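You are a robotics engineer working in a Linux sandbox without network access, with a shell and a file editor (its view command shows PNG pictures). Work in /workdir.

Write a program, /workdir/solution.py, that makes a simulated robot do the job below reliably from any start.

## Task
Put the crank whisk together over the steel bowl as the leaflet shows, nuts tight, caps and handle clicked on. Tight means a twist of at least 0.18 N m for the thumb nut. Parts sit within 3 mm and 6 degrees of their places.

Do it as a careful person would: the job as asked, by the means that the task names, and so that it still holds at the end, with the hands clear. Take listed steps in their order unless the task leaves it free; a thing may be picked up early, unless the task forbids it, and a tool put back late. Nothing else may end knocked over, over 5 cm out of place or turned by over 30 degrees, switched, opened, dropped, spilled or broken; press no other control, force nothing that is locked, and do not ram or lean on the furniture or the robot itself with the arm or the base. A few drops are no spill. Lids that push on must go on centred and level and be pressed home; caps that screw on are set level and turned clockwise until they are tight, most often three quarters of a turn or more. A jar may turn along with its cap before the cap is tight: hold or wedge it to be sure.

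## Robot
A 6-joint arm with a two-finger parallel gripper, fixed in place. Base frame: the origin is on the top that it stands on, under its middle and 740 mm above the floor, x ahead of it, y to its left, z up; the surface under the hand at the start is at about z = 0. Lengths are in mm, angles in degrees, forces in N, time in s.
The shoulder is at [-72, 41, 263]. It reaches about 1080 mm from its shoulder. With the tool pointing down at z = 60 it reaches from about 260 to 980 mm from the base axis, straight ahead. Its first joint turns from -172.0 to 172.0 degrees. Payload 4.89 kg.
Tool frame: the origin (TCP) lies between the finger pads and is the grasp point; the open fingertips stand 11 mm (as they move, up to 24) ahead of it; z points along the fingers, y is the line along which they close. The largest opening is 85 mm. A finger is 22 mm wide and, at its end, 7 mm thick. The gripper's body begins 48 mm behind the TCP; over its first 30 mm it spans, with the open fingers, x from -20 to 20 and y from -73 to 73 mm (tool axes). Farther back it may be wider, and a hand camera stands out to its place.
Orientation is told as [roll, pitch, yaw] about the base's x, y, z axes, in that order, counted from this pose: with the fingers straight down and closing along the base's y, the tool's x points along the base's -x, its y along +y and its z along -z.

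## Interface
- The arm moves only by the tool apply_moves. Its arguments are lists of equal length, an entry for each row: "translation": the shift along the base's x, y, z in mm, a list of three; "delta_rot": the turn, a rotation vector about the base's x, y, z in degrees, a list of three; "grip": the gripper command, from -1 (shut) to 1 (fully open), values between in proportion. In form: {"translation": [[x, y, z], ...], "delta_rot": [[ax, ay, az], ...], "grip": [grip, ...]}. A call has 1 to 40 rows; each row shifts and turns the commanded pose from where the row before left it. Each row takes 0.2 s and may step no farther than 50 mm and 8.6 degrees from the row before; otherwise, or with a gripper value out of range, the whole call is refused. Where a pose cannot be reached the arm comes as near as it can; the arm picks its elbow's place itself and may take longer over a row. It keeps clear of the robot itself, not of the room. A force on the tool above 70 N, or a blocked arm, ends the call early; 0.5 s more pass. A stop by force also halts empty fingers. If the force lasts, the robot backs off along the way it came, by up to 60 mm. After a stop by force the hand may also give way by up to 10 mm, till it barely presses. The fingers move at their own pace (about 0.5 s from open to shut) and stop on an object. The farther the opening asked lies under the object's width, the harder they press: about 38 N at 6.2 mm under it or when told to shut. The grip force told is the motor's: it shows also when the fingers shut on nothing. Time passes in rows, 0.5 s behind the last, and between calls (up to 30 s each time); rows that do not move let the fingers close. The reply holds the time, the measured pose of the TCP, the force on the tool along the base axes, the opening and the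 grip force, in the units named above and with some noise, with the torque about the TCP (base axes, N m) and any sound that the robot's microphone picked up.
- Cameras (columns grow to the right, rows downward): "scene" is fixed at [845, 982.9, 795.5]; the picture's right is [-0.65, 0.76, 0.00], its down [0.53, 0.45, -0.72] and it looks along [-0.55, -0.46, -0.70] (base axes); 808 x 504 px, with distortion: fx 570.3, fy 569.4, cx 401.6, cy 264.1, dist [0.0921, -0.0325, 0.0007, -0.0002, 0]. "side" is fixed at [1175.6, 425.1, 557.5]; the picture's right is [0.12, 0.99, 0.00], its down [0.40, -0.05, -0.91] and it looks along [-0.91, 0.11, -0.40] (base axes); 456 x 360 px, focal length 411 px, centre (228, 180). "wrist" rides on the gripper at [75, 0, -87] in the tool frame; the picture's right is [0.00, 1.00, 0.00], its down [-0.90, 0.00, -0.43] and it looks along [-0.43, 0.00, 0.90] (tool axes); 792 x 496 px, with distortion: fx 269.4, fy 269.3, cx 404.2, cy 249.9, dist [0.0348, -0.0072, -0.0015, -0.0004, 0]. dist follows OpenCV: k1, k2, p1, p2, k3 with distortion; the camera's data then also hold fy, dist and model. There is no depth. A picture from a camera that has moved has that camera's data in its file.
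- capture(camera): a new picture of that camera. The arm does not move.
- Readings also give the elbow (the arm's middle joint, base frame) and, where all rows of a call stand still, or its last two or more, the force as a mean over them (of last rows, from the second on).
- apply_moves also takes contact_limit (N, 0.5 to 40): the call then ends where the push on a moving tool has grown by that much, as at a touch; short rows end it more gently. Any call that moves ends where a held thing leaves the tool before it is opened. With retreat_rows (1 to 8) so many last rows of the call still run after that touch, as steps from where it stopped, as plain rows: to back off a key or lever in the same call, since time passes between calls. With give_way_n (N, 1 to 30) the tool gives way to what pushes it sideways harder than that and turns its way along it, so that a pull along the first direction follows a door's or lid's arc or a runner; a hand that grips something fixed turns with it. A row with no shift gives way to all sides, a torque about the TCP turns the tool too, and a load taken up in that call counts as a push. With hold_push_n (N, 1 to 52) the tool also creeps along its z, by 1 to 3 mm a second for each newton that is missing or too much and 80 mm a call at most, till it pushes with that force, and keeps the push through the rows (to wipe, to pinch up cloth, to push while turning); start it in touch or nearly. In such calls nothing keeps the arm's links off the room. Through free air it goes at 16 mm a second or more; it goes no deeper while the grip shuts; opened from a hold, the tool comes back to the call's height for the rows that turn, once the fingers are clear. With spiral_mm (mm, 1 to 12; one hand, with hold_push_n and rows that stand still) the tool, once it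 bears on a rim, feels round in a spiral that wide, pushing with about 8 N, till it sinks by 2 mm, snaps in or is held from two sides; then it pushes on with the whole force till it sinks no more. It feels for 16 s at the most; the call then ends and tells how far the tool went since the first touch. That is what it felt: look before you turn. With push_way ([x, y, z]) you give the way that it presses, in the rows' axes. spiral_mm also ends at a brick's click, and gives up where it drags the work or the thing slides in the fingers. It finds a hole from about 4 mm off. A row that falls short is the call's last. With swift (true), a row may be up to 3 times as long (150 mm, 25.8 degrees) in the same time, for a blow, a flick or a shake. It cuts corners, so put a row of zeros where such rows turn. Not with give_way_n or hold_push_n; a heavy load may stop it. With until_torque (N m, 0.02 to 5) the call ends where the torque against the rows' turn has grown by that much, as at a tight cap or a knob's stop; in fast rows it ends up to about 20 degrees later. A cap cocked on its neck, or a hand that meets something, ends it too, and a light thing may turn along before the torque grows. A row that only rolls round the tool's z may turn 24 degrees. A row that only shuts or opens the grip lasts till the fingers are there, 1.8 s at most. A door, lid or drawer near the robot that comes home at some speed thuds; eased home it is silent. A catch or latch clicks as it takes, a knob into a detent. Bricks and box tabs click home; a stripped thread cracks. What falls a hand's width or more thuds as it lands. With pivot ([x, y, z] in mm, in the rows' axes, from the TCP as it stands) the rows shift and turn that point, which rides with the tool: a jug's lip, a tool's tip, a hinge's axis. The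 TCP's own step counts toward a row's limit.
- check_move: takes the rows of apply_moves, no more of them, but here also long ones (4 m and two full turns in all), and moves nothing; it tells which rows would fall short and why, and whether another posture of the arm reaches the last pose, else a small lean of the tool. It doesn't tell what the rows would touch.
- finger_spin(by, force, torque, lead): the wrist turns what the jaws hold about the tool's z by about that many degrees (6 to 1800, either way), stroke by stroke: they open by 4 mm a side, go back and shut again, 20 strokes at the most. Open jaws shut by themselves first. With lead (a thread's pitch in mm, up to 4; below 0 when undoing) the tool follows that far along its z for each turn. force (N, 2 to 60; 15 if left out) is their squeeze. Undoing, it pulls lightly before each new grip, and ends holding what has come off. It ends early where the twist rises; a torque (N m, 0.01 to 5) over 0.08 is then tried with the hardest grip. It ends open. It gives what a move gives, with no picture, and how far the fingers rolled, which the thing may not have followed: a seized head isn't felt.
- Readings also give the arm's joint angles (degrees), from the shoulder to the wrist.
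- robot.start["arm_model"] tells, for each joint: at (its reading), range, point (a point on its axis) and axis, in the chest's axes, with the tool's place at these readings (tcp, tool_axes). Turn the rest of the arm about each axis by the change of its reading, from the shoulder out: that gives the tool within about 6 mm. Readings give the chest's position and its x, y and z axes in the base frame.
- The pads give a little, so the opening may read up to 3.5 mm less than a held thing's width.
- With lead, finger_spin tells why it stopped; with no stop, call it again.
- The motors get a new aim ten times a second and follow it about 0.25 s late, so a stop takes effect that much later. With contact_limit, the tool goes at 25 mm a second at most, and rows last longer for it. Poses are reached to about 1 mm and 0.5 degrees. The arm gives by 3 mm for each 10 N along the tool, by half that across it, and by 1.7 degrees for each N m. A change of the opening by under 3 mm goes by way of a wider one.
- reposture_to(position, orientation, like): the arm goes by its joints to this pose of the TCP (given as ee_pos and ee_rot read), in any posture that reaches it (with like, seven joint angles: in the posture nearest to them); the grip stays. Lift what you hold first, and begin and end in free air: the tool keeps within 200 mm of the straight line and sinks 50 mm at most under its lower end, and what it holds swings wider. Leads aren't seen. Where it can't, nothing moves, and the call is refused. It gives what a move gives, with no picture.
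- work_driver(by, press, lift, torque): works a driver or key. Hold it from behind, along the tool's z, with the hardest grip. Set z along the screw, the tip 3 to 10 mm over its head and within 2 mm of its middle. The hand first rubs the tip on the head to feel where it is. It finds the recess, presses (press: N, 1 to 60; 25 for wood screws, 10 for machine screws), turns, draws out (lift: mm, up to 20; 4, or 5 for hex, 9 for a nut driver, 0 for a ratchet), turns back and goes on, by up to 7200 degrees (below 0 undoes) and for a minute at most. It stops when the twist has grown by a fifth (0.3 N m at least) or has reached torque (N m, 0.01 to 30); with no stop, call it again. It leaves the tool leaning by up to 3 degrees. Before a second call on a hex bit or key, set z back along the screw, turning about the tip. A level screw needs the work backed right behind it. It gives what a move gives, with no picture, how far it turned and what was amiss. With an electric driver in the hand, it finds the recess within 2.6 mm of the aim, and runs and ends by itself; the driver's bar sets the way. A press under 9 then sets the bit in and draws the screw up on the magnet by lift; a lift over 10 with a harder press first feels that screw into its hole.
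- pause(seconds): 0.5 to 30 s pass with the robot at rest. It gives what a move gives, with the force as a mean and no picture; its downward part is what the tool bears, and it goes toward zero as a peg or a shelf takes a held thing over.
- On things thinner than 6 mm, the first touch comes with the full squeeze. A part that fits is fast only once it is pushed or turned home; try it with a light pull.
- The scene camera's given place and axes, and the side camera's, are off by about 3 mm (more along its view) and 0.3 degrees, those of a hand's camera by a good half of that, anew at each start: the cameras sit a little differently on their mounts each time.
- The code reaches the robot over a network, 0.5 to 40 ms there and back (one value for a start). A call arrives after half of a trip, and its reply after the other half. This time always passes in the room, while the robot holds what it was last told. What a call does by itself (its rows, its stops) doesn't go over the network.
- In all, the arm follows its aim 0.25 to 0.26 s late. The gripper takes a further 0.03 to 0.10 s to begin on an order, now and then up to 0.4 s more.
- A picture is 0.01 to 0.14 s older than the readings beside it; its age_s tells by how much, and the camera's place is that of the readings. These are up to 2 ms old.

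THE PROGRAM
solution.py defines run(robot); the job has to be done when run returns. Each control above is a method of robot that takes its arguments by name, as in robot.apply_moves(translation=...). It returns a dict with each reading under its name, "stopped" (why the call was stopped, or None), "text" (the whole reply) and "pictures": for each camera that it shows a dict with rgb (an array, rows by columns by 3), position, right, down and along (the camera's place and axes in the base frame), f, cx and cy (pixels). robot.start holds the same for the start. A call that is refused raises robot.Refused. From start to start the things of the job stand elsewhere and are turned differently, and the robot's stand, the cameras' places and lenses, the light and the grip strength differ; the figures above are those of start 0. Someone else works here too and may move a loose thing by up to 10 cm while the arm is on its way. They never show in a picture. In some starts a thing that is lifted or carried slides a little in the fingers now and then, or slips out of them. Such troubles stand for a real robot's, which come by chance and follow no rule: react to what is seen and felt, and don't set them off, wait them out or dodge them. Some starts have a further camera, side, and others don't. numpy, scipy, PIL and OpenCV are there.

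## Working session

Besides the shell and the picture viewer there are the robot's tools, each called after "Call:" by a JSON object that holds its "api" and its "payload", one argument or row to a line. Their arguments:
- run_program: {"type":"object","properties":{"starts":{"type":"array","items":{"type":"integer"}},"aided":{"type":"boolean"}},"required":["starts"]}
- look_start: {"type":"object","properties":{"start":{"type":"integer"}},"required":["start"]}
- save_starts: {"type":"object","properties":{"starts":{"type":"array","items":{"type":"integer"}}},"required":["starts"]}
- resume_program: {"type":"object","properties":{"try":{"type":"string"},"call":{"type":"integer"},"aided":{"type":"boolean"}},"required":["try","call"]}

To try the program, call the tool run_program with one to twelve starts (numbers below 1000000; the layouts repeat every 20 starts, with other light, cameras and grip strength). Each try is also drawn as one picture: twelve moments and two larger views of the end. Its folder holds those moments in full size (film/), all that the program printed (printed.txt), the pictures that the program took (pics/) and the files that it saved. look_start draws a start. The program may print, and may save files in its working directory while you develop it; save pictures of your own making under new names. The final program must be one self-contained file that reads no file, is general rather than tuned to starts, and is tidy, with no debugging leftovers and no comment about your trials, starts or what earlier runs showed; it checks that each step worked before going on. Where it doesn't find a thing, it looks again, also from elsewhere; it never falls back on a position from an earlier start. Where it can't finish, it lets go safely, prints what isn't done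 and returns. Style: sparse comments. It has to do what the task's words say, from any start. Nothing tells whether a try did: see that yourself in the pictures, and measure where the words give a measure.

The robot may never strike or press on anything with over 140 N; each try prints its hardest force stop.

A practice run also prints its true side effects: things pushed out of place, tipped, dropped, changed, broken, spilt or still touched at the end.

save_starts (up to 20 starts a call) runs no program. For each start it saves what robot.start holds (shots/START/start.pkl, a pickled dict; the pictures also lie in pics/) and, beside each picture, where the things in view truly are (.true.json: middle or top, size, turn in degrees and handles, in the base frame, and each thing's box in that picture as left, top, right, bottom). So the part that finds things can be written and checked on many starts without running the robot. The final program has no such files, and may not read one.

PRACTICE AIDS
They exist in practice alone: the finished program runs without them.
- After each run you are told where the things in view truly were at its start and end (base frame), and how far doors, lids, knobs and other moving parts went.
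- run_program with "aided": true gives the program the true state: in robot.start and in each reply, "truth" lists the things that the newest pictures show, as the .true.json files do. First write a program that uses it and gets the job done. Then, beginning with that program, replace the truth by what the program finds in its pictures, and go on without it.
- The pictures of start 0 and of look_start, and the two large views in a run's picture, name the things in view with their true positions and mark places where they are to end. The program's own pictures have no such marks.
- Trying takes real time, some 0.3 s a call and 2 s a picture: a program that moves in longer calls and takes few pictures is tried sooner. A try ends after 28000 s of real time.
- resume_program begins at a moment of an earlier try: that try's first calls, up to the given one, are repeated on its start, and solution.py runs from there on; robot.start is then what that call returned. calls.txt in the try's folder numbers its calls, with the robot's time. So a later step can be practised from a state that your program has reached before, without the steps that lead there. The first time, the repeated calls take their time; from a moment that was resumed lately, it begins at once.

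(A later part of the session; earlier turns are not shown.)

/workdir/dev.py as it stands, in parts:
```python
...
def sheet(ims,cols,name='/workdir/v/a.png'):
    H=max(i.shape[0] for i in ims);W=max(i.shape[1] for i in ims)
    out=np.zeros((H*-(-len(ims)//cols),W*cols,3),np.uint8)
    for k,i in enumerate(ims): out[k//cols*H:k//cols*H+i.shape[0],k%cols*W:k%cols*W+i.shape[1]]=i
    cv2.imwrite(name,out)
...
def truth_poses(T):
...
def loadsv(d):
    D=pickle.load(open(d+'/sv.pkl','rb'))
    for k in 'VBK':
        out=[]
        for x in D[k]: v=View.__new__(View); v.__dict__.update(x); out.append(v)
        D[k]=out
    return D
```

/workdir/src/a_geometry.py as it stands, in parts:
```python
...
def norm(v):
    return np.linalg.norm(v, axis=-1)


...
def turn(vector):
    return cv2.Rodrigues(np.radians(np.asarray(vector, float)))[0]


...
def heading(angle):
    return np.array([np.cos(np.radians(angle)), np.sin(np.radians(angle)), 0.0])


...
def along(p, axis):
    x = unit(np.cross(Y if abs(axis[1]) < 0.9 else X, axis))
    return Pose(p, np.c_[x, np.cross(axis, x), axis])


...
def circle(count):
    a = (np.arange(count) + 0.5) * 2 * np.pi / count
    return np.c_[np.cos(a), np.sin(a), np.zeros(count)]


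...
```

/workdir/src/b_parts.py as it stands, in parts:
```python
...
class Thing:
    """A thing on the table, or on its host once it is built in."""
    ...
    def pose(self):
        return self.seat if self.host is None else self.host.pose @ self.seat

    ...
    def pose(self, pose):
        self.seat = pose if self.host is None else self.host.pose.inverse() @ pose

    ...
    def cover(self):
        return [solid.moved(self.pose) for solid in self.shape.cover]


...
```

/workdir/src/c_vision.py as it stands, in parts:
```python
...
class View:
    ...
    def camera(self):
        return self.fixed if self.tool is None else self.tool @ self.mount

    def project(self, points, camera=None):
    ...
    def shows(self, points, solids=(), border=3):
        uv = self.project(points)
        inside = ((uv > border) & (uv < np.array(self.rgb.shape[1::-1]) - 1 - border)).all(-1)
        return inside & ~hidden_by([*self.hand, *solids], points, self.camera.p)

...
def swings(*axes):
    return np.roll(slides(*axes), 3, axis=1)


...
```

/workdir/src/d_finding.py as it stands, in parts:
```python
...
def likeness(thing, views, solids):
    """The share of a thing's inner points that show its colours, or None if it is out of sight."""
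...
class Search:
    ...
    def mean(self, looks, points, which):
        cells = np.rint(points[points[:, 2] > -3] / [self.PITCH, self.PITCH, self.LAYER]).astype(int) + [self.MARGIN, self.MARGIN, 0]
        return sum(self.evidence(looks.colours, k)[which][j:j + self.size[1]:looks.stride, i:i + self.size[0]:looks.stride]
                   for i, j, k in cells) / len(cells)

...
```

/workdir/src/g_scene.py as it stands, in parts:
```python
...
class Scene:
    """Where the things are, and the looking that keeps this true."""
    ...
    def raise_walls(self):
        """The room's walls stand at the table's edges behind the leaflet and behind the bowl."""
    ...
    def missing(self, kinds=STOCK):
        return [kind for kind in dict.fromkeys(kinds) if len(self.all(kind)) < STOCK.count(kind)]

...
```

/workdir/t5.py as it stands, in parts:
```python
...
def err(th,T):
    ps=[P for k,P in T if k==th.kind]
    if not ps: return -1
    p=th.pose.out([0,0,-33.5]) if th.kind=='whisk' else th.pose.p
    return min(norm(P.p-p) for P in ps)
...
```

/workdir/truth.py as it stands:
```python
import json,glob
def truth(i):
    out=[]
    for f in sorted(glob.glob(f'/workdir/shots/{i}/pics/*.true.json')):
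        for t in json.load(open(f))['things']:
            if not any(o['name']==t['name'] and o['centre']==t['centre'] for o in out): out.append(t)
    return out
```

Call:
{"api": "run_program", "payload": {
  "starts": [1,2,3,4,6,7,10,11,12,13]
}}

```text
start 1: the program ran to its end; ended at 79 s after 51 calls; force stops 0; side effects: none; picture: runs/021_start1/film.png
truly, at the start (base frame, mm): whisk stand middle [381.0, 290.0, 79.0], turned 4.0 degrees; bowl ring middle [129.0, 258.0, 6.0], turned -16.0 degrees; footed steel bowl middle [-3.0, 488.0, 52.0], turned -82.0 degrees; gear bridge middle [406.0, 442.0, 37.0], turned 0.0 degrees; spacer middle [650.0, 277.0, 20.0], turned 160.0 degrees; wire whisk middle [801.0, 324.0, 22.0], turned -142.0 degrees; small gear middle [839.0, 535.0, 9.0], turned -117.0 degrees; spacer middle [657.0, 331.0, 20.0], turned -90.0 degrees; wire whisk middle [798.0, 219.0, 22.0], turned -115.0 degrees; small gear middle [588.0, 288.0, 9.0], turned 159.0 degrees; crank gear middle [767.0, 193.0, 32.0], turned 47.0 degrees; sugar funnel middle [785.0, 455.0, 116.0], turned 0.0 degrees; thumb nut middle [715.0, 542.0, 8.0], turned 179.0 degrees; spindle cap middle [592.0, 197.0, 7.0], turned -68.0 degrees; thumb nut middle [610.0, 376.0, 8.0], turned -114.0 degrees; spindle cap middle [874.0, 329.0, 7.0], turned 29.0 degrees
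truly, at the end (base frame, mm): whisk stand middle [381.0, 290.0, 79.0], turned 4.0 degrees; bowl ring middle [129.0, 258.0, 6.0], turned -16.0 degrees; footed steel bowl middle [-3.0, 488.0, 52.0], turned -82.0 degrees; gear bridge middle [406.0, 442.0, 37.0], turned 0.0 degrees; spacer middle [650.0, 277.0, 20.0], turned 160.0 degrees; wire whisk middle [801.0, 324.0, 22.0], turned -142.0 degrees; small gear middle [839.0, 535.0, 9.0], turned -117.0 degrees; spacer middle [657.0, 331.0, 20.0], turned -90.0 degrees; wire whisk middle [798.0, 219.0, 22.0], turned -115.0 degrees; small gear middle [588.0, 288.0, 9.0], turned 159.0 degrees; crank gear middle [767.0, 193.0, 32.0], turned 47.0 degrees; sugar funnel middle [785.0, 455.0, 116.0], turned 0.0 degrees; thumb nut middle [715.0, 542.0, 8.0], turned 179.0 degrees; spindle cap middle [592.0, 197.0, 7.0], turned -68.0 degrees; thumb nut middle [610.0, 376.0, 8.0], turned -114.0 degrees; spindle cap middle [874.0, 329.0, 7.0], turned 29.0 degrees
[] 26

start 2: the program ran to its end; ended at 85 s after 51 calls; force stops 0; side effects: none; picture: runs/021_start2/film.png
truly, at the start (base frame, mm): whisk stand middle [383.0, -97.0, 79.0], turned 58.0 degrees; bowl ring middle [213.0, 101.0, 6.0], turned -71.0 degrees; footed steel bowl middle [381.0, 300.0, 52.0], turned 44.0 degrees; gear bridge middle [592.0, 49.0, 37.0], turned -43.0 degrees; spacer middle [648.0, -159.0, 20.0], turned -173.0 degrees; wire whisk middle [597.0, -169.0, 22.0], turned 148.0 degrees; small gear middle [944.0, -116.0, 9.0], turned 112.0 degrees; spacer middle [667.0, -432.0, 20.0], turned -135.0 degrees; wire whisk middle [850.0, -284.0, 26.0], turned 9.0 degrees; small gear middle [750.0, -463.0, 9.0], turned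 92.0 degrees; crank gear middle [656.0, -264.0, 32.0], turned -14.0 degrees; sugar funnel middle [865.0, -236.0, 116.0], turned -40.0 degrees; thumb nut middle [675.0, -516.0, 8.0], turned -35.0 degrees; spindle cap middle [701.0, -399.0, 7.0], turned 125.0 degrees; thumb nut middle [921.0, -403.0, 8.0], turned -130.0 degrees; spindle cap middle [415.0, -418.0, 7.0], turned -74.0 degrees
truly, at the end (base frame, mm): whisk stand middle [383.0, -97.0, 79.0], turned 58.0 degrees; bowl ring middle [213.0, 101.0, 6.0], turned -71.0 degrees; footed steel bowl middle [381.0, 300.0, 52.0], turned 44.0 degrees; gear bridge middle [592.0, 49.0, 37.0], turned -43.0 degrees; spacer middle [648.0, -159.0, 20.0], turned -173.0 degrees; wire whisk middle [597.0, -169.0, 22.0], turned 148.0 degrees; small gear middle [944.0, -116.0, 9.0], turned 112.0 degrees; spacer middle [667.0, -432.0, 20.0], turned -135.0 degrees; wire whisk middle [850.0, -284.0, 26.0], turned 9.0 degrees; small gear middle [750.0, -463.0, 9.0], turned 92.0 degrees; crank gear middle [656.0, -264.0, 32.0], turned -14.0 degrees; sugar funnel middle [865.0, -236.0, 116.0], turned -40.0 degrees; thumb nut middle [675.0, -516.0, 8.0], turned -35.0 degrees; spindle cap middle [701.0, -399.0, 7.0], turned 125.0 degrees; thumb nut middle [921.0, -403.0, 8.0], turned -130.0 degrees; spindle cap middle [415.0, -418.0, 7.0], turned -74.0 degrees
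['whisk'] 31

start 3: the program ran to its end; ended at 71 s after 51 calls; force stops 0; side effects: none; picture: runs/021_start3/film.png
truly, at the start (base frame, mm): whisk stand middle [470.0, -81.0, 79.0], turned -45.0 degrees; bowl ring middle [286.0, 112.0, 6.0], turned -33.0 degrees; footed steel bowl middle [344.0, 379.0, 52.0], turned -55.0 degrees; gear bridge middle [571.0, 82.0, 37.0], turned -46.0 degrees; spacer middle [649.0, -178.0, 20.0], turned -143.0 degrees; wire whisk middle [875.0, -319.0, 22.0], turned -57.0 degrees; small gear middle [710.0, -234.0, 9.0], turned -52.0 degrees; spacer middle [628.0, -324.0, 20.0], turned -20.0 degrees; wire whisk middle [786.0, -429.0, 22.0], turned 149.0 degrees; small gear middle [620.0, -230.0, 9.0], turned -170.0 degrees; crank gear middle [407.0, -435.0, 32.0], turned 178.0 degrees; sugar funnel middle [831.0, -244.0, 116.0], turned -51.0 degrees; thumb nut middle [337.0, -224.0, 8.0], turned 2.0 degrees; spindle cap middle [570.0, -38.0, 7.0], turned 130.0 degrees; thumb nut middle [664.0, -410.0, 8.0], turned -14.0 degrees; spindle cap middle [492.0, -258.0, 7.0], turned 13.0 degrees
truly, at the end (base frame, mm): whisk stand middle [470.0, -81.0, 79.0], turned -45.0 degrees; bowl ring middle [286.0, 112.0, 6.0], turned -33.0 degrees; footed steel bowl middle [344.0, 379.0, 52.0], turned -55.0 degrees; gear bridge middle [571.0, 82.0, 37.0], turned -46.0 degrees; spacer middle [649.0, -178.0, 20.0], turned -143.0 degrees; wire whisk middle [875.0, -319.0, 22.0], turned -57.0 degrees; small gear middle [710.0, -234.0, 9.0], turned -52.0 degrees; spacer middle [628.0, -324.0, 20.0], turned -20.0 degrees; wire whisk middle [786.0, -429.0, 22.0], turned 149.0 degrees; small gear middle [620.0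, -230.0, 9.0], turned -170.0 degrees; crank gear middle [407.0, -435.0, 32.0], turned 178.0 degrees; sugar funnel middle [831.0, -244.0, 116.0], turned -51.0 degrees; thumb nut middle [337.0, -224.0, 8.0], turned 2.0 degrees; spindle cap middle [570.0, -38.0, 7.0], turned 130.0 degrees; thumb nut middle [664.0, -410.0, 8.0], turned -14.0 degrees; spindle cap middle [492.0, -258.0, 7.0], turned 13.0 degrees
[] 26

start 4: the program ran to its end; ended at 79 s after 51 calls; force stops 0; side effects: none; picture: runs/021_start4/film.png
truly, at the start (base frame, mm): whisk stand middle [470.0, -59.0, 79.0], turned -49.0 degrees; bowl ring middle [279.0, 97.0, 6.0], turned -43.0 degrees; footed steel bowl middle [336.0, 368.0, 52.0], turned -116.0 degrees; gear bridge middle [576.0, 72.0, 37.0], turned -51.0 degrees; spacer middle [861.0, -372.0, 20.0], turned -75.0 degrees; wire whisk middle [903.0, -66.0, 22.0], turned -51.0 degrees; small gear middle [543.0, -512.0, 9.0], turned 74.0 degrees; spacer middle [961.0, -314.0, 20.0], turned 38.0 degrees; wire whisk middle [438.0, -349.0, 22.0], turned 31.0 degrees; small gear middle [775.0, -44.0, 9.0], turned -45.0 degrees; crank gear middle [643.0, -367.0, 32.0], turned 39.0 degrees; sugar funnel middle [868.0, -244.0, 116.0], turned -45.0 degrees; thumb nut middle [622.0, -236.0, 8.0], turned 106.0 degrees; spindle cap middle [424.0, -339.0, 7.0], turned 136.0 degrees; thumb nut middle [415.0, -260.0, 8.0], turned 164.0 degrees; spindle cap middle [393.0, -202.0, 7.0], turned 115.0 degrees
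truly, at the end (base frame, mm): whisk stand middle [470.0, -59.0, 79.0], turned -49.0 degrees; bowl ring middle [279.0, 97.0, 6.0], turned -43.0 degrees; footed steel bowl middle [336.0, 368.0, 52.0], turned -116.0 degrees; gear bridge middle [576.0, 72.0, 37.0], turned -51.0 degrees; spacer middle [861.0, -372.0, 20.0], turned -75.0 degrees; wire whisk middle [903.0, -66.0, 22.0], turned -51.0 degrees; small gear middle [543.0, -512.0, 9.0], turned 74.0 degrees; spacer middle [961.0, -314.0, 20.0], turned 38.0 degrees; wire whisk middle [438.0, -349.0, 22.0], turned 31.0 degrees; small gear middle [775.0, -44.0, 9.0], turned -45.0 degrees; crank gear middle [643.0, -367.0, 32.0], turned 39.0 degrees; sugar funnel middle [868.0, -244.0, 116.0], turned -45.0 degrees; thumb nut middle [622.0, -236.0, 8.0], turned 106.0 degrees; spindle cap middle [424.0, -339.0, 7.0], turned 136.0 degrees; thumb nut middle [415.0, -260.0, 8.0], turned 164.0 degrees; spindle cap middle [393.0, -202.0, 7.0], turned 115.0 degrees
[] 31

start 6: the program ran to its end; ended at 95 s after 51 calls; force stops 0; side effects: none; picture: runs/021_start6/film.png
truly, at the start (base frame, mm): whisk stand middle [462.0, -146.0, 79.0], turned -39.0 degrees; bowl ring middle [205.0, -40.0, 6.0], turned -55.0 degrees; footed steel bowl middle [358.0, 185.0, 52.0], turned -47.0 degrees; gear bridge middle [570.0, 0.0, 37.0], turned -42.0 degrees; spacer middle [441.0, -447.0, 20.0], turned -13.0 degrees; wire whisk middle [623.0, -479.0, 22.0], turned -45.0 degrees; small gear middle [687.0, -333.0, 9.0], turned -29.0 degrees; spacer middle [869.0, -487.0, 20.0], turned -32.0 degrees; wire whisk middle [780.0, -172.0, 64.0], turned -43.0 degrees; small gear middle [759.0, -359.0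, 9.0], turned -2.0 degrees; crank gear middle [646.0, -278.0, 32.0], turned -122.0 degrees; sugar funnel middle [874.0, -286.0, 116.0], turned -30.0 degrees; thumb nut middle [767.0, -609.0, 8.0], turned -154.0 degrees; spindle cap middle [511.0, -365.0, 7.0], turned -96.0 degrees; thumb nut middle [476.0, -406.0, 8.0], turned 123.0 degrees; spindle cap middle [768.0, -440.0, 7.0], turned -113.0 degrees
truly, at the end (base frame, mm): whisk stand middle [462.0, -146.0, 79.0], turned -39.0 degrees; bowl ring middle [205.0, -40.0, 6.0], turned -55.0 degrees; footed steel bowl middle [358.0, 185.0, 52.0], turned -47.0 degrees; gear bridge middle [570.0, 0.0, 37.0], turned -42.0 degrees; spacer middle [441.0, -447.0, 20.0], turned -13.0 degrees; wire whisk middle [623.0, -479.0, 22.0], turned -45.0 degrees; small gear middle [687.0, -333.0, 9.0], turned -29.0 degrees; spacer middle [869.0, -487.0, 20.0], turned -32.0 degrees; wire whisk middle [780.0, -172.0, 64.0], turned -43.0 degrees; small gear middle [759.0, -359.0, 9.0], turned -2.0 degrees; crank gear middle [646.0, -278.0, 32.0], turned -122.0 degrees; sugar funnel middle [874.0, -286.0, 116.0], turned -30.0 degrees; thumb nut middle [767.0, -609.0, 8.0], turned -154.0 degrees; spindle cap middle [511.0, -365.0, 7.0], turned -96.0 degrees; thumb nut middle [476.0, -406.0, 8.0], turned 123.0 degrees; spindle cap middle [768.0, -440.0, 7.0], turned -113.0 degrees
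['whisk'] 35

start 7: the program ran to its end; ended at 83 s after 51 calls; force stops 0; side effects: none; picture: runs/021_start7/film.png
truly, at the start (base frame, mm): whisk stand middle [475.0, -142.0, 79.0], turned -45.0 degrees; bowl ring middle [221.0, -21.0, 6.0], turned -70.0 degrees; footed steel bowl middle [334.0, 196.0, 52.0], turned -44.0 degrees; gear bridge middle [579.0, -11.0, 37.0], turned -51.0 degrees; spacer middle [830.0, -159.0, 20.0], turned 58.0 degrees; wire whisk middle [982.0, -312.0, 22.0], turned 41.0 degrees; small gear middle [556.0, -602.0, 9.0], turned -154.0 degrees; spacer middle [782.0, -504.0, 20.0], turned 29.0 degrees; wire whisk middle [906.0, -243.0, 25.0], turned 160.0 degrees; small gear middle [554.0, -397.0, 9.0], turned 113.0 degrees; crank gear middle [705.0, -274.0, 32.0], turned -45.0 degrees; sugar funnel middle [859.0, -302.0, 116.0], turned -46.0 degrees; thumb nut middle [698.0, -435.0, 8.0], turned -171.0 degrees; spindle cap middle [672.0, -626.0, 7.0], turned 71.0 degrees; thumb nut middle [472.0, -306.0, 8.0], turned 31.0 degrees; spindle cap middle [799.0, -364.0, 7.0], turned 179.0 degrees
truly, at the end (base frame, mm): whisk stand middle [475.0, -142.0, 79.0], turned -45.0 degrees; bowl ring middle [221.0, -21.0, 6.0], turned -70.0 degrees; footed steel bowl middle [334.0, 196.0, 52.0], turned -44.0 degrees; gear bridge middle [579.0, -11.0, 37.0], turned -51.0 degrees; spacer middle [830.0, -159.0, 20.0], turned 58.0 degrees; wire whisk middle [982.0, -312.0, 22.0], turned 41.0 degrees; small gear middle [556.0, -602.0, 9.0], turned -154.0 degrees; spacer middle [782.0, -504.0, 20.0], turned 29.0 degrees; wire whisk middle [906.0, -243.0, 25.0], turned 160.0 degrees; small gear middle [554.0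, -397.0, 9.0], turned 113.0 degrees; crank gear middle [705.0, -274.0, 32.0], turned -45.0 degrees; sugar funnel middle [859.0, -302.0, 116.0], turned -46.0 degrees; thumb nut middle [698.0, -435.0, 8.0], turned -171.0 degrees; spindle cap middle [672.0, -626.0, 7.0], turned 71.0 degrees; thumb nut middle [472.0, -306.0, 8.0], turned 31.0 degrees; spindle cap middle [799.0, -364.0, 7.0], turned 179.0 degrees
['whisk'] 31

start 10: the program ran to its end; ended at 103 s after 60 calls; force stops 0; side effects: none; picture: runs/021_start10/film.png
truly, at the start (base frame, mm): whisk stand middle [362.0, 124.0, 79.0], turned 0.0 degrees; bowl ring middle [353.0, -62.0, 6.0], turned -117.0 degrees; footed steel bowl middle [-27.0, 273.0, 52.0], turned -71.0 degrees; gear bridge middle [383.0, 290.0, 37.0], turned 180.0 degrees; spacer middle [791.0, 114.0, 20.0], turned 121.0 degrees; wire whisk middle [804.0, 214.0, 22.0], turned -85.0 degrees; small gear middle [872.0, 161.0, 9.0], turned -65.0 degrees; spacer middle [576.0, 194.0, 20.0], turned -97.0 degrees; wire whisk middle [709.0, 7.0, 22.0], turned 150.0 degrees; small gear middle [761.0, -152.0, 9.0], turned 164.0 degrees; crank gear middle [780.0, 432.0, 32.0], turned -22.0 degrees; sugar funnel middle [785.0, 305.0, 116.0], turned 0.0 degrees; thumb nut middle [534.0, -26.0, 8.0], turned 153.0 degrees; spindle cap middle [464.0, -2.0, 7.0], turned -142.0 degrees; thumb nut middle [471.0, -87.0, 8.0], turned -96.0 degrees; spindle cap middle [897.0, 47.0, 7.0], turned 57.0 degrees
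truly, at the end (base frame, mm): whisk stand middle [362.0, 124.0, 79.0], turned 0.0 degrees; bowl ring middle [353.0, -62.0, 6.0], turned -117.0 degrees; footed steel bowl middle [-27.0, 273.0, 52.0], turned -71.0 degrees; gear bridge middle [291.0, 303.0, 37.0], turned -180.0 degrees; spacer middle [791.0, 114.0, 20.0], turned 121.0 degrees; wire whisk middle [804.0, 214.0, 22.0], turned -85.0 degrees; small gear middle [872.0, 161.0, 9.0], turned -65.0 degrees; spacer middle [576.0, 194.0, 20.0], turned -97.0 degrees; wire whisk middle [709.0, 7.0, 22.0], turned 150.0 degrees; small gear middle [761.0, -152.0, 9.0], turned 164.0 degrees; crank gear middle [780.0, 432.0, 32.0], turned -22.0 degrees; sugar funnel middle [785.0, 305.0, 116.0], turned 0.0 degrees; thumb nut middle [534.0, -26.0, 8.0], turned 153.0 degrees; spindle cap middle [464.0, -2.0, 7.0], turned -142.0 degrees; thumb nut middle [471.0, -87.0, 8.0], turned -96.0 degrees; spindle cap middle [897.0, 47.0, 7.0], turned 57.0 degrees
[] 44

start 11: the program ran to its end; ended at 84 s after 51 calls; force stops 0; side effects: none; picture: runs/021_start11/film.png
truly, at the start (base frame, mm): whisk stand middle [295.0, -345.0, 79.0], turned -90.0 degrees; bowl ring middle [248.0, -65.0, 6.0], turned -66.0 degrees; footed steel bowl middle [450.0, 30.0, 52.0], turned 91.0 degrees; gear bridge middle [444.0, -294.0, 37.0], turned -92.0 degrees; spacer middle [335.0, -605.0, 20.0], turned 98.0 degrees; wire whisk middle [187.0, -521.0, 22.0], turned 29.0 degrees; small gear middle [17.0, -647.0, 9.0], turned 17.0 degrees; spacer middle [284.0, -877.0, 20.0], turned 76.0 degrees; wire whisk middle [373.0, -775.0, 22.0], turned -66.0 degrees; small gear middle [192.0, -640.0, 9.0], turned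 -151.0 degrees; crank gear middle [376.0, -691.0, 32.0], turned 111.0 degrees; sugar funnel middle [480.0, -716.0, 116.0], turned -93.0 degrees; thumb nut middle [182.0, -263.0, 8.0], turned -124.0 degrees; spindle cap middle [145.0, -628.0, 7.0], turned 49.0 degrees; thumb nut middle [256.0, -696.0, 8.0], turned -68.0 degrees; spindle cap middle [346.0, -547.0, 7.0], turned -180.0 degrees
truly, at the end (base frame, mm): whisk stand middle [295.0, -345.0, 79.0], turned -90.0 degrees; bowl ring middle [248.0, -65.0, 6.0], turned -66.0 degrees; footed steel bowl middle [450.0, 30.0, 52.0], turned 91.0 degrees; gear bridge middle [444.0, -294.0, 37.0], turned -92.0 degrees; spacer middle [335.0, -605.0, 20.0], turned 98.0 degrees; wire whisk middle [187.0, -521.0, 22.0], turned 29.0 degrees; small gear middle [17.0, -647.0, 9.0], turned 17.0 degrees; spacer middle [284.0, -877.0, 20.0], turned 76.0 degrees; wire whisk middle [373.0, -775.0, 22.0], turned -66.0 degrees; small gear middle [192.0, -640.0, 9.0], turned -151.0 degrees; crank gear middle [376.0, -691.0, 32.0], turned 111.0 degrees; sugar funnel middle [480.0, -716.0, 116.0], turned -93.0 degrees; thumb nut middle [182.0, -263.0, 8.0], turned -124.0 degrees; spindle cap middle [145.0, -628.0, 7.0], turned 49.0 degrees; thumb nut middle [256.0, -696.0, 8.0], turned -68.0 degrees; spindle cap middle [346.0, -547.0, 7.0], turned -180.0 degrees
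[] 29

start 12: the program ran to its end; ended at 83 s after 51 calls; force stops 0; side effects: none; picture: runs/021_start12/film.png
truly, at the start (base frame, mm): whisk stand middle [312.0, 137.0, 79.0], turned -97.0 degrees; bowl ring middle [121.0, 203.0, 6.0], turned -19.0 degrees; footed steel bowl middle [72.0, 416.0, 52.0], turned -17.0 degrees; gear bridge middle [391.0, 395.0, 37.0], turned 8.0 degrees; spacer middle [941.0, 173.0, 20.0], turned -158.0 degrees; wire whisk middle [675.0, 484.0, 22.0], turned -64.0 degrees; small gear middle [773.0, 16.0, 9.0], turned 172.0 degrees; spacer middle [516.0, 193.0, 20.0], turned 76.0 degrees; wire whisk middle [649.0, 79.0, 22.0], turned 9.0 degrees; small gear middle [920.0, 382.0, 9.0], turned -170.0 degrees; crank gear middle [502.0, 82.0, 32.0], turned -150.0 degrees; sugar funnel middle [822.0, 401.0, 116.0], turned -4.0 degrees; thumb nut middle [466.0, 210.0, 8.0], turned 178.0 degrees; spindle cap middle [728.0, 314.0, 7.0], turned -29.0 degrees; thumb nut middle [786.0, 176.0, 8.0], turned 76.0 degrees; spindle cap middle [808.0, 309.0, 7.0], turned 50.0 degrees
truly, at the end (base frame, mm): whisk stand middle [312.0, 137.0, 79.0], turned -97.0 degrees; bowl ring middle [121.0, 203.0, 6.0], turned -19.0 degrees; footed steel bowl middle [72.0, 416.0, 52.0], turned -17.0 degrees; gear bridge middle [391.0, 395.0, 37.0], turned 8.0 degrees; spacer middle [941.0, 173.0, 20.0], turned -158.0 degrees; wire whisk middle [675.0, 484.0, 22.0], turned -64.0 degrees; small gear middle [773.0, 16.0, 9.0], turned 172.0 degrees; spacer middle [516.0, 193.0, 20.0], turned 76.0 degrees; wire whisk middle [649.0, 79.0, 22.0], turned 9.0 degrees; small gear middle [920.0, 382.0, 9.0], turned -170.0 degrees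; crank gear middle [502.0, 82.0, 32.0], turned -150.0 degrees; sugar funnel middle [822.0, 401.0, 116.0], turned -4.0 degrees; thumb nut middle [466.0, 210.0, 8.0], turned 178.0 degrees; spindle cap middle [728.0, 314.0, 7.0], turned -29.0 degrees; thumb nut middle [786.0, 176.0, 8.0], turned 76.0 degrees; spindle cap middle [808.0, 309.0, 7.0], turned 50.0 degrees
['whisk'] 33

start 13: the program ran to its end; ended at 70 s after 51 calls; force stops 0; side effects: none; picture: runs/021_start13/film.png
truly, at the start (base frame, mm): whisk stand middle [176.0, 599.0, 79.0], turned -6.0 degrees; bowl ring middle [115.0, 777.0, 6.0], turned -67.0 degrees; footed steel bowl middle [445.0, 836.0, 52.0], turned -89.0 degrees; gear bridge middle [455.0, 562.0, 37.0], turned -84.0 degrees; spacer middle [486.0, 367.0, 20.0], turned 172.0 degrees; wire whisk middle [570.0, 257.0, 22.0], turned 111.0 degrees; small gear middle [192.0, 83.0, 9.0], turned 170.0 degrees; spacer middle [262.0, 123.0, 20.0], turned -172.0 degrees; wire whisk middle [364.0, 21.0, 22.0], turned -93.0 degrees; small gear middle [121.0, 321.0, 9.0], turned 88.0 degrees; crank gear middle [273.0, 430.0, 32.0], turned 87.0 degrees; sugar funnel middle [466.0, 115.0, 116.0], turned -87.0 degrees; thumb nut middle [227.0, 262.0, 8.0], turned 85.0 degrees; spindle cap middle [316.0, 177.0, 7.0], turned -139.0 degrees; thumb nut middle [542.0, 199.0, 8.0], turned 88.0 degrees; spindle cap middle [167.0, 237.0, 7.0], turned 47.0 degrees
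truly, at the end (base frame, mm): whisk stand middle [176.0, 599.0, 79.0], turned -6.0 degrees; bowl ring middle [115.0, 777.0, 6.0], turned -67.0 degrees; footed steel bowl middle [445.0, 836.0, 52.0], turned -89.0 degrees; gear bridge middle [455.0, 562.0, 37.0], turned -84.0 degrees; spacer middle [486.0, 367.0, 20.0], turned 172.0 degrees; wire whisk middle [570.0, 257.0, 22.0], turned 111.0 degrees; small gear middle [192.0, 83.0, 9.0], turned 170.0 degrees; spacer middle [262.0, 123.0, 20.0], turned -172.0 degrees; wire whisk middle [364.0, 21.0, 22.0], turned -93.0 degrees; small gear middle [121.0, 321.0, 9.0], turned 88.0 degrees; crank gear middle [273.0, 430.0, 32.0], turned 87.0 degrees; sugar funnel middle [466.0, 115.0, 116.0], turned -87.0 degrees; thumb nut middle [227.0, 262.0, 8.0], turned 85.0 degrees; spindle cap middle [316.0, 177.0, 7.0], turned -139.0 degrees; thumb nut middle [542.0, 199.0, 8.0], turned 88.0 degrees; spindle cap middle [167.0, 237.0, 7.0], turned 47.0 degrees
['whisk'] 26
```

```bash
cd /workdir; cat > t11.py <<'E'
from dev import *
from truth import truth
from t5 import err
import dev
def scene(d):
    D=loadsv(d); sc=Scene.__new__(Scene); sc.mount=D['mount']; sc.things=[Thing(k,p) for k,p in D['things']]; sc.walls=[]; sc.held=None
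    sc.table,sc.half=D['table'],D['half']; sc.raise_walls(); return sc,D
if __name__=='__main__':
  for d in sorted(glob.glob('runs/021_*'),key=lambda s:int(s.split('start')[1])):
    i=int(d.split('start')[1]); sc,D=scene(d); T=truth_poses(truth(i))
    print(i,sc.mount.p,' '.join(f'{t.kind[:3]}{err(t,T):.1f}' for t in sc.things if err(t,T)>=0))
    if sc.missing():
        print('   true',[P.p for k,P in T if k=='whisk'])
        for l in D['log']:
            if l[1]=='whisk': log('  ',l[2]-0,*l[3:5])
E
python t11.py
```

```text
1 [ 74.11   0.09 -87.76] sta0.3 bow1.9 bri0.3 fun1.7 rin0.1 cra0.6 gea0.2 gea3.4 whi0.8 whi0.6 spa0.7 spa0.5 nut0.7 nut0.6 cap0.4 cap0.5
2 [ 75.6    1.55 -85.79] sta0.4 bow2.0 bri0.5 fun1.8 rin0.4 cra0.8 gea0.4 gea0.7 spa0.3 spa0.4 nut0.6 nut0.7 cap0.5 cap0.5 whi0.6
   true [array([ 597., -169.,   22.]), array([ 850., -284.,   26.])]Traceback (most recent call last):
  File "/workdir/t11.py", line 15, in <module>
    if l[1]=='whisk': log('  ',l[2]-0,*l[3:5])
       ^^^^^^^^^^^^^
ValueError: The truth value of an array with more than one element is ambiguous. Use a.any() or a.all()
```

```bash
cd /workdir; sed -i "s/if l\[1\]=='whisk'/if l[0].endswith('candidate') and l[1]=='whisk'/" t11.py; python t11.py; python - <<'E'
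from t11 import *
ims=[]
for i in (2,6,7,12,13):
    sc,D=scene(f'runs/021_start{i}'); T=truth_poses(truth(i))
    for k,P in T:
        if k=='whisk' and min([norm(t.pose.out([0,0,-33.5])-P.p) for t in sc.all('whisk')]+[99])>10:
            vs=sorted([v for v in D['V'] if v.shows(P.p[None],border=30)[0]],key=lambda v:norm(v.camera.p-P.p))[:4]
            for v in vs:
                u=v.project(P.p).astype(int); im=np.pad(v.rgb,((70,70),(70,70),(0,0)))
                ims.append(cv2.resize(im[u[1]:u[1]+140,u[0]:u[0]+140,::-1].copy(),None,fx=1.4,fy=1.4,interpolation=cv2.INTER_CUBIC))
sheet(ims,8)
E
```

```text
1 [ 74.11   0.09 -87.76] sta0.3 bow1.9 bri0.3 fun1.7 rin0.1 cra0.6 gea0.2 gea3.4 whi0.8 whi0.6 spa0.7 spa0.5 nut0.7 nut0.6 cap0.4 cap0.5
2 [ 75.6    1.55 -85.79] sta0.4 bow2.0 bri0.5 fun1.8 rin0.4 cra0.8 gea0.4 gea0.7 spa0.3 spa0.4 nut0.6 nut0.7 cap0.5 cap0.5 whi0.6
   true [array([ 597., -169.,   22.]), array([ 850., -284.,   26.])]
   [615.9 -141.6 25.4] 0.50 0.57
   [408.0 -152.5 94.1] 0.32 0.11
   [675.3 -517.4 24.6] 0.30 0.21
   [639.2 -154.7 24.6] 0.29 0.19
   [616.0 -141.6 25.5] 0.55 0.58
   [408.0 -152.5 94.1] 0.32 0.11
   [573.1 -202.0 22.1] 0.28 0.32
   [471.6 -88.9 64.2] 0.27 0.14
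3 [ 73.76  -1.49 -86.75] sta0.4 bow9.5 bri0.3 fun0.3 rin0.6 cra0.2 gea0.9 gea0.4 whi0.9 whi0.3 spa0.4 spa0.3 nut0.8 nut0.7 cap0.4 cap0.5
4 [ 73.07   1.63 -85.  ] sta0.3 bow4.8 bri0.4 fun0.3 rin0.7 cra1.2 gea0.6 gea0.4 spa0.3 spa0.2 nut0.8 nut0.8 cap0.2 whi0.7 whi0.4 cap0.5
6 [ 75.85  -0.22 -88.97] sta0.6 bow0.5 bri0.3 fun0.7 rin0.6 cra0.5 gea0.1 gea0.3 spa0.8 spa0.3 nut0.6 nut0.2 cap0.1 cap0.3 whi3.8
   true [array([ 623., -479.,   22.]), array([ 780., -172.,   64.])]
   [598.6 -501.1 24.1] 0.52 0.56
   [476.0 -408.1 24.6] 0.34 0.19
   [435.7 -87.7 64.2] 0.30 0.10
   [639.7 -473.4 23.4] 0.29 0.31
   [598.6 -501.1 24.1] 0.52 0.56
   [435.7 -87.7 64.2] 0.30 0.10
   [639.5 -473.0 23.2] 0.29 0.31
   [565.1 -162.0 24.6] 0.28 0.13
7 [ 74.72   1.78 -85.39] sta6.9 bow4.0 bri0.1 fun1.3 rin0.4 cra0.4 gea0.6 gea0.4 spa0.5 spa0.7 nut0.6 nut0.4 cap0.3 cap0.5 whi2.9
   true [array([ 982., -312.,   22.]), array([ 906., -243.,   25.])]
   [1002.5 -337.2 25.4] 0.38 0.62
   [471.8 -311.6 24.6] 0.35 0.19
   [699.1 -440.5 24.6] 0.29 0.19
   [473.4 -122.8 94.1] 0.29 0.12
   [1002.5 -337.2 25.4] 0.38 0.62
   [473.4 -122.8 94.1] 0.29 0.12
   [558.7 -262.6 24.6] 0.28 0.18
   [376.1 -203.7 24.6] 0.28 0.15
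10 [ 77.11   0.15 -91.6 ] sta0.2 bow11.9 bri93.1 spa5.7 fun0.5 rin0.7 cra0.6 gea0.8 gea0.9 whi0.4 spa0.7 nut0.2 nut0.4 cap0.3 cap0.7 whi2.6
11 [ 76.35  -1.93 -87.57] sta0.4 bow3.0 bri0.3 fun1.1 rin0.5 cra1.2 gea0.4 gea1.6 spa0.5 spa0.6 nut0.4 nut0.7 cap0.4 cap0.8 whi1.2 whi0.3
12 [ 75.39  -0.05 -88.93] sta0.6 bow0.9 bri0.2 fun0.6 rin0.3 cra0.8 gea1.1 gea0.2 spa0.5 spa0.4 nut0.8 nut0.2 cap0.5 cap0.2 whi0.4
   true [array([675., 484.,  22.]), array([649.,  79.,  22.])]
   [652.5 45.6 25.3] 0.43 0.60
   [639.0 477.9 24.6] 0.34 0.20
   [366.6 264.0 24.6] 0.31 0.09
   [468.8 210.3 24.6] 0.31 0.17
   [652.5 45.6 25.3] 0.43 0.60
   [639.0 477.9 24.6] 0.34 0.20
   [366.6 264.0 24.6] 0.32 0.09
   [309.7 245.8 24.6] 0.31 0.11
13 [ 73.14   1.51 -86.08] sta0.7 bow11.3 bri0.6 fun0.3 rin0.3 cra0.7 gea0.3 gea0.8 whi0.5 spa0.2 spa0.9 nut0.8 nut0.6 cap0.7 cap0.1
   true [array([570., 257.,  22.]), array([364.,  21.,  22.])]
   [331.3 24.1 25.0] 0.49 0.65
   [219.5 264.8 21.6] 0.31 0.26
   [594.0 268.8 23.1] 0.30 0.33
   [310.8 535.6 24.6] 0.28 0.08
   [310.8 535.6 24.6] 0.28 0.08
   [595.7 270.0 23.2] 0.28 0.38
   [25.8 619.6 24.6] 0.26 0.16
   [280.8 526.6 24.6] 0.25 0.08
```

View /workdir/v/a.png

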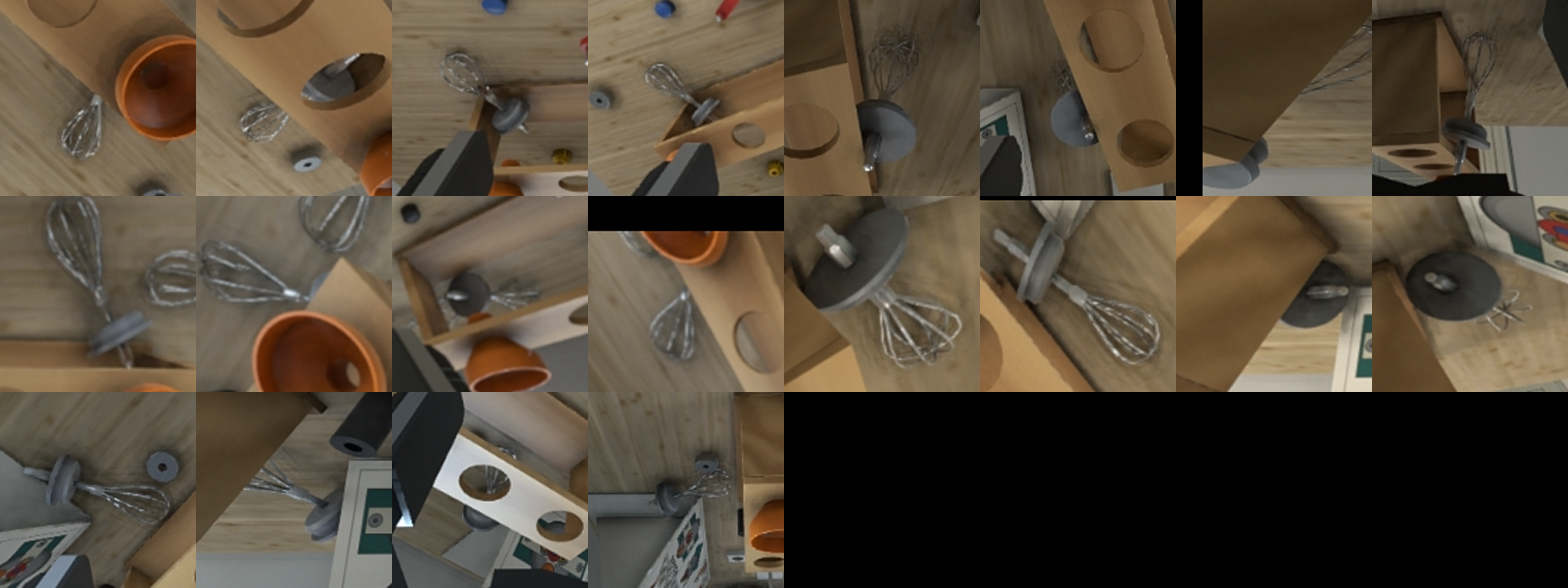

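```bash
cd /workdir
cat > t12.py <<'E'
from t11 import *
dev.log=lambda *a:None
out={}
for d in sorted(glob.glob('runs/021_*')):
    i=int(d.split('start')[1]); sc,D=scene(d); sc.things=[t for t in sc.things if t.kind!='whisk']; out[i]=[]
    for t in truth(i):
        if t['name']!='wire whisk': continue
        c=np.array(t['centre']); best=[]; cov=sc.cover()
        vs=sorted([v for v in D['V'] if v.tool and v.shows((c+20*circle(6)),cov).mean()>.4],key=lambda v:norm(v.camera.p-c))[:6]
        for yaw in range(0,360,10):
            ax=turn(t['tilt']*heading(yaw))@Z; P=along(c+33.5*ax,ax)
            best.append((likeness(Thing('whisk',P),vs,cov) or 0,yaw,P))
        res=[fit(SHAPES['whisk'],P,vs,np.r_[SHIFT,swings(*P.R.T[:2])],cov,3) for _,_,P in sorted(best,key=lambda b:-b[0])[:3]]
        P,m=max(res,key=lambda r:r[1]); out[i].append(P); log(i,len(vs),P.p,P.axis*100,P.tilt,t['tilt'],m,norm(P.out([0,0,-33.5])-c))
pickle.dump(out,open('/workdir/whisks.pkl','wb'))
E
python t12.py
```

```text
1 6 [820.4 296.4 25.2] [58.5 -80.5 10.0] 84.26 85 0.64 0.74
1 6 [766.0 227.2 25.6] [-96.6 24.3 9.1] 84.75 85 0.68 0.66
10 6 [837.6 216.2 24.2] [99.4 5.5 9.9] 84.33 85 0.60 1.21
10 6 [726.8 35.1 25.0] [52.5 84.7 8.5] 85.11 85 0.68 0.39
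11 6 [172.1 -491.4 25.0] [-43.0 89.8 9.2] 84.74 85 0.56 0.66
11 6 [404.2 -762.7 25.5] [92.3 37.2 10.1] 84.20 85 0.53 0.38
12 6 [643.1 475.9 25.2] [-96.4 -24.4 10.2] 84.14 85 0.55 0.47
12 6 [652.4 45.5 25.2] [11.6 -98.9 9.0] 84.84 85 0.59 0.60
13 6 [600.7 270.7 25.3] [90.5 42.1 6.5] 86.27 86 0.59 1.29
13 6 [331.2 24.1 25.0] [-99.2 8.7 9.5] 84.54 85 0.66 0.49
2 6 [616.1 -141.7 25.5] [56.5 82.2 7.8] 85.54 85 0.63 0.97
2 6 [857.5 -252.7 32.1] [25.7 95.2 16.4] 80.54 80 0.63 1.42
3 6 [846.3 -336.0 24.7] [-85.1 -51.6 9.9] 84.33 85 0.65 0.71
3 6 [767.3 -456.9 24.2] [-54.8 -83.1 9.4] 84.61 85 0.70 1.01
4 6 [929.4 -46.3 25.1] [79.0 60.4 10.8] 83.80 85 0.54 0.72
4 6 [422.2 -319.7 24.9] [-48.0 87.2 9.2] 84.74 85 0.64 0.35
6 6 [598.3 -501.7 24.8] [-72.3 -68.5 8.8] 84.96 85 0.64 0.54
6 6 [774.5 -180.2 95.8] [-15.6 -23.8 95.9] 16.54 17 0.66 0.50
7 5 [1004.3 -338.6 24.2] [63.5 -76.7 9.3] 84.65 85 0.61 1.61
7 6 [896.3 -274.6 32.6] [-28.7 -94.1 18.0] 79.60 80 0.50 1.60
```

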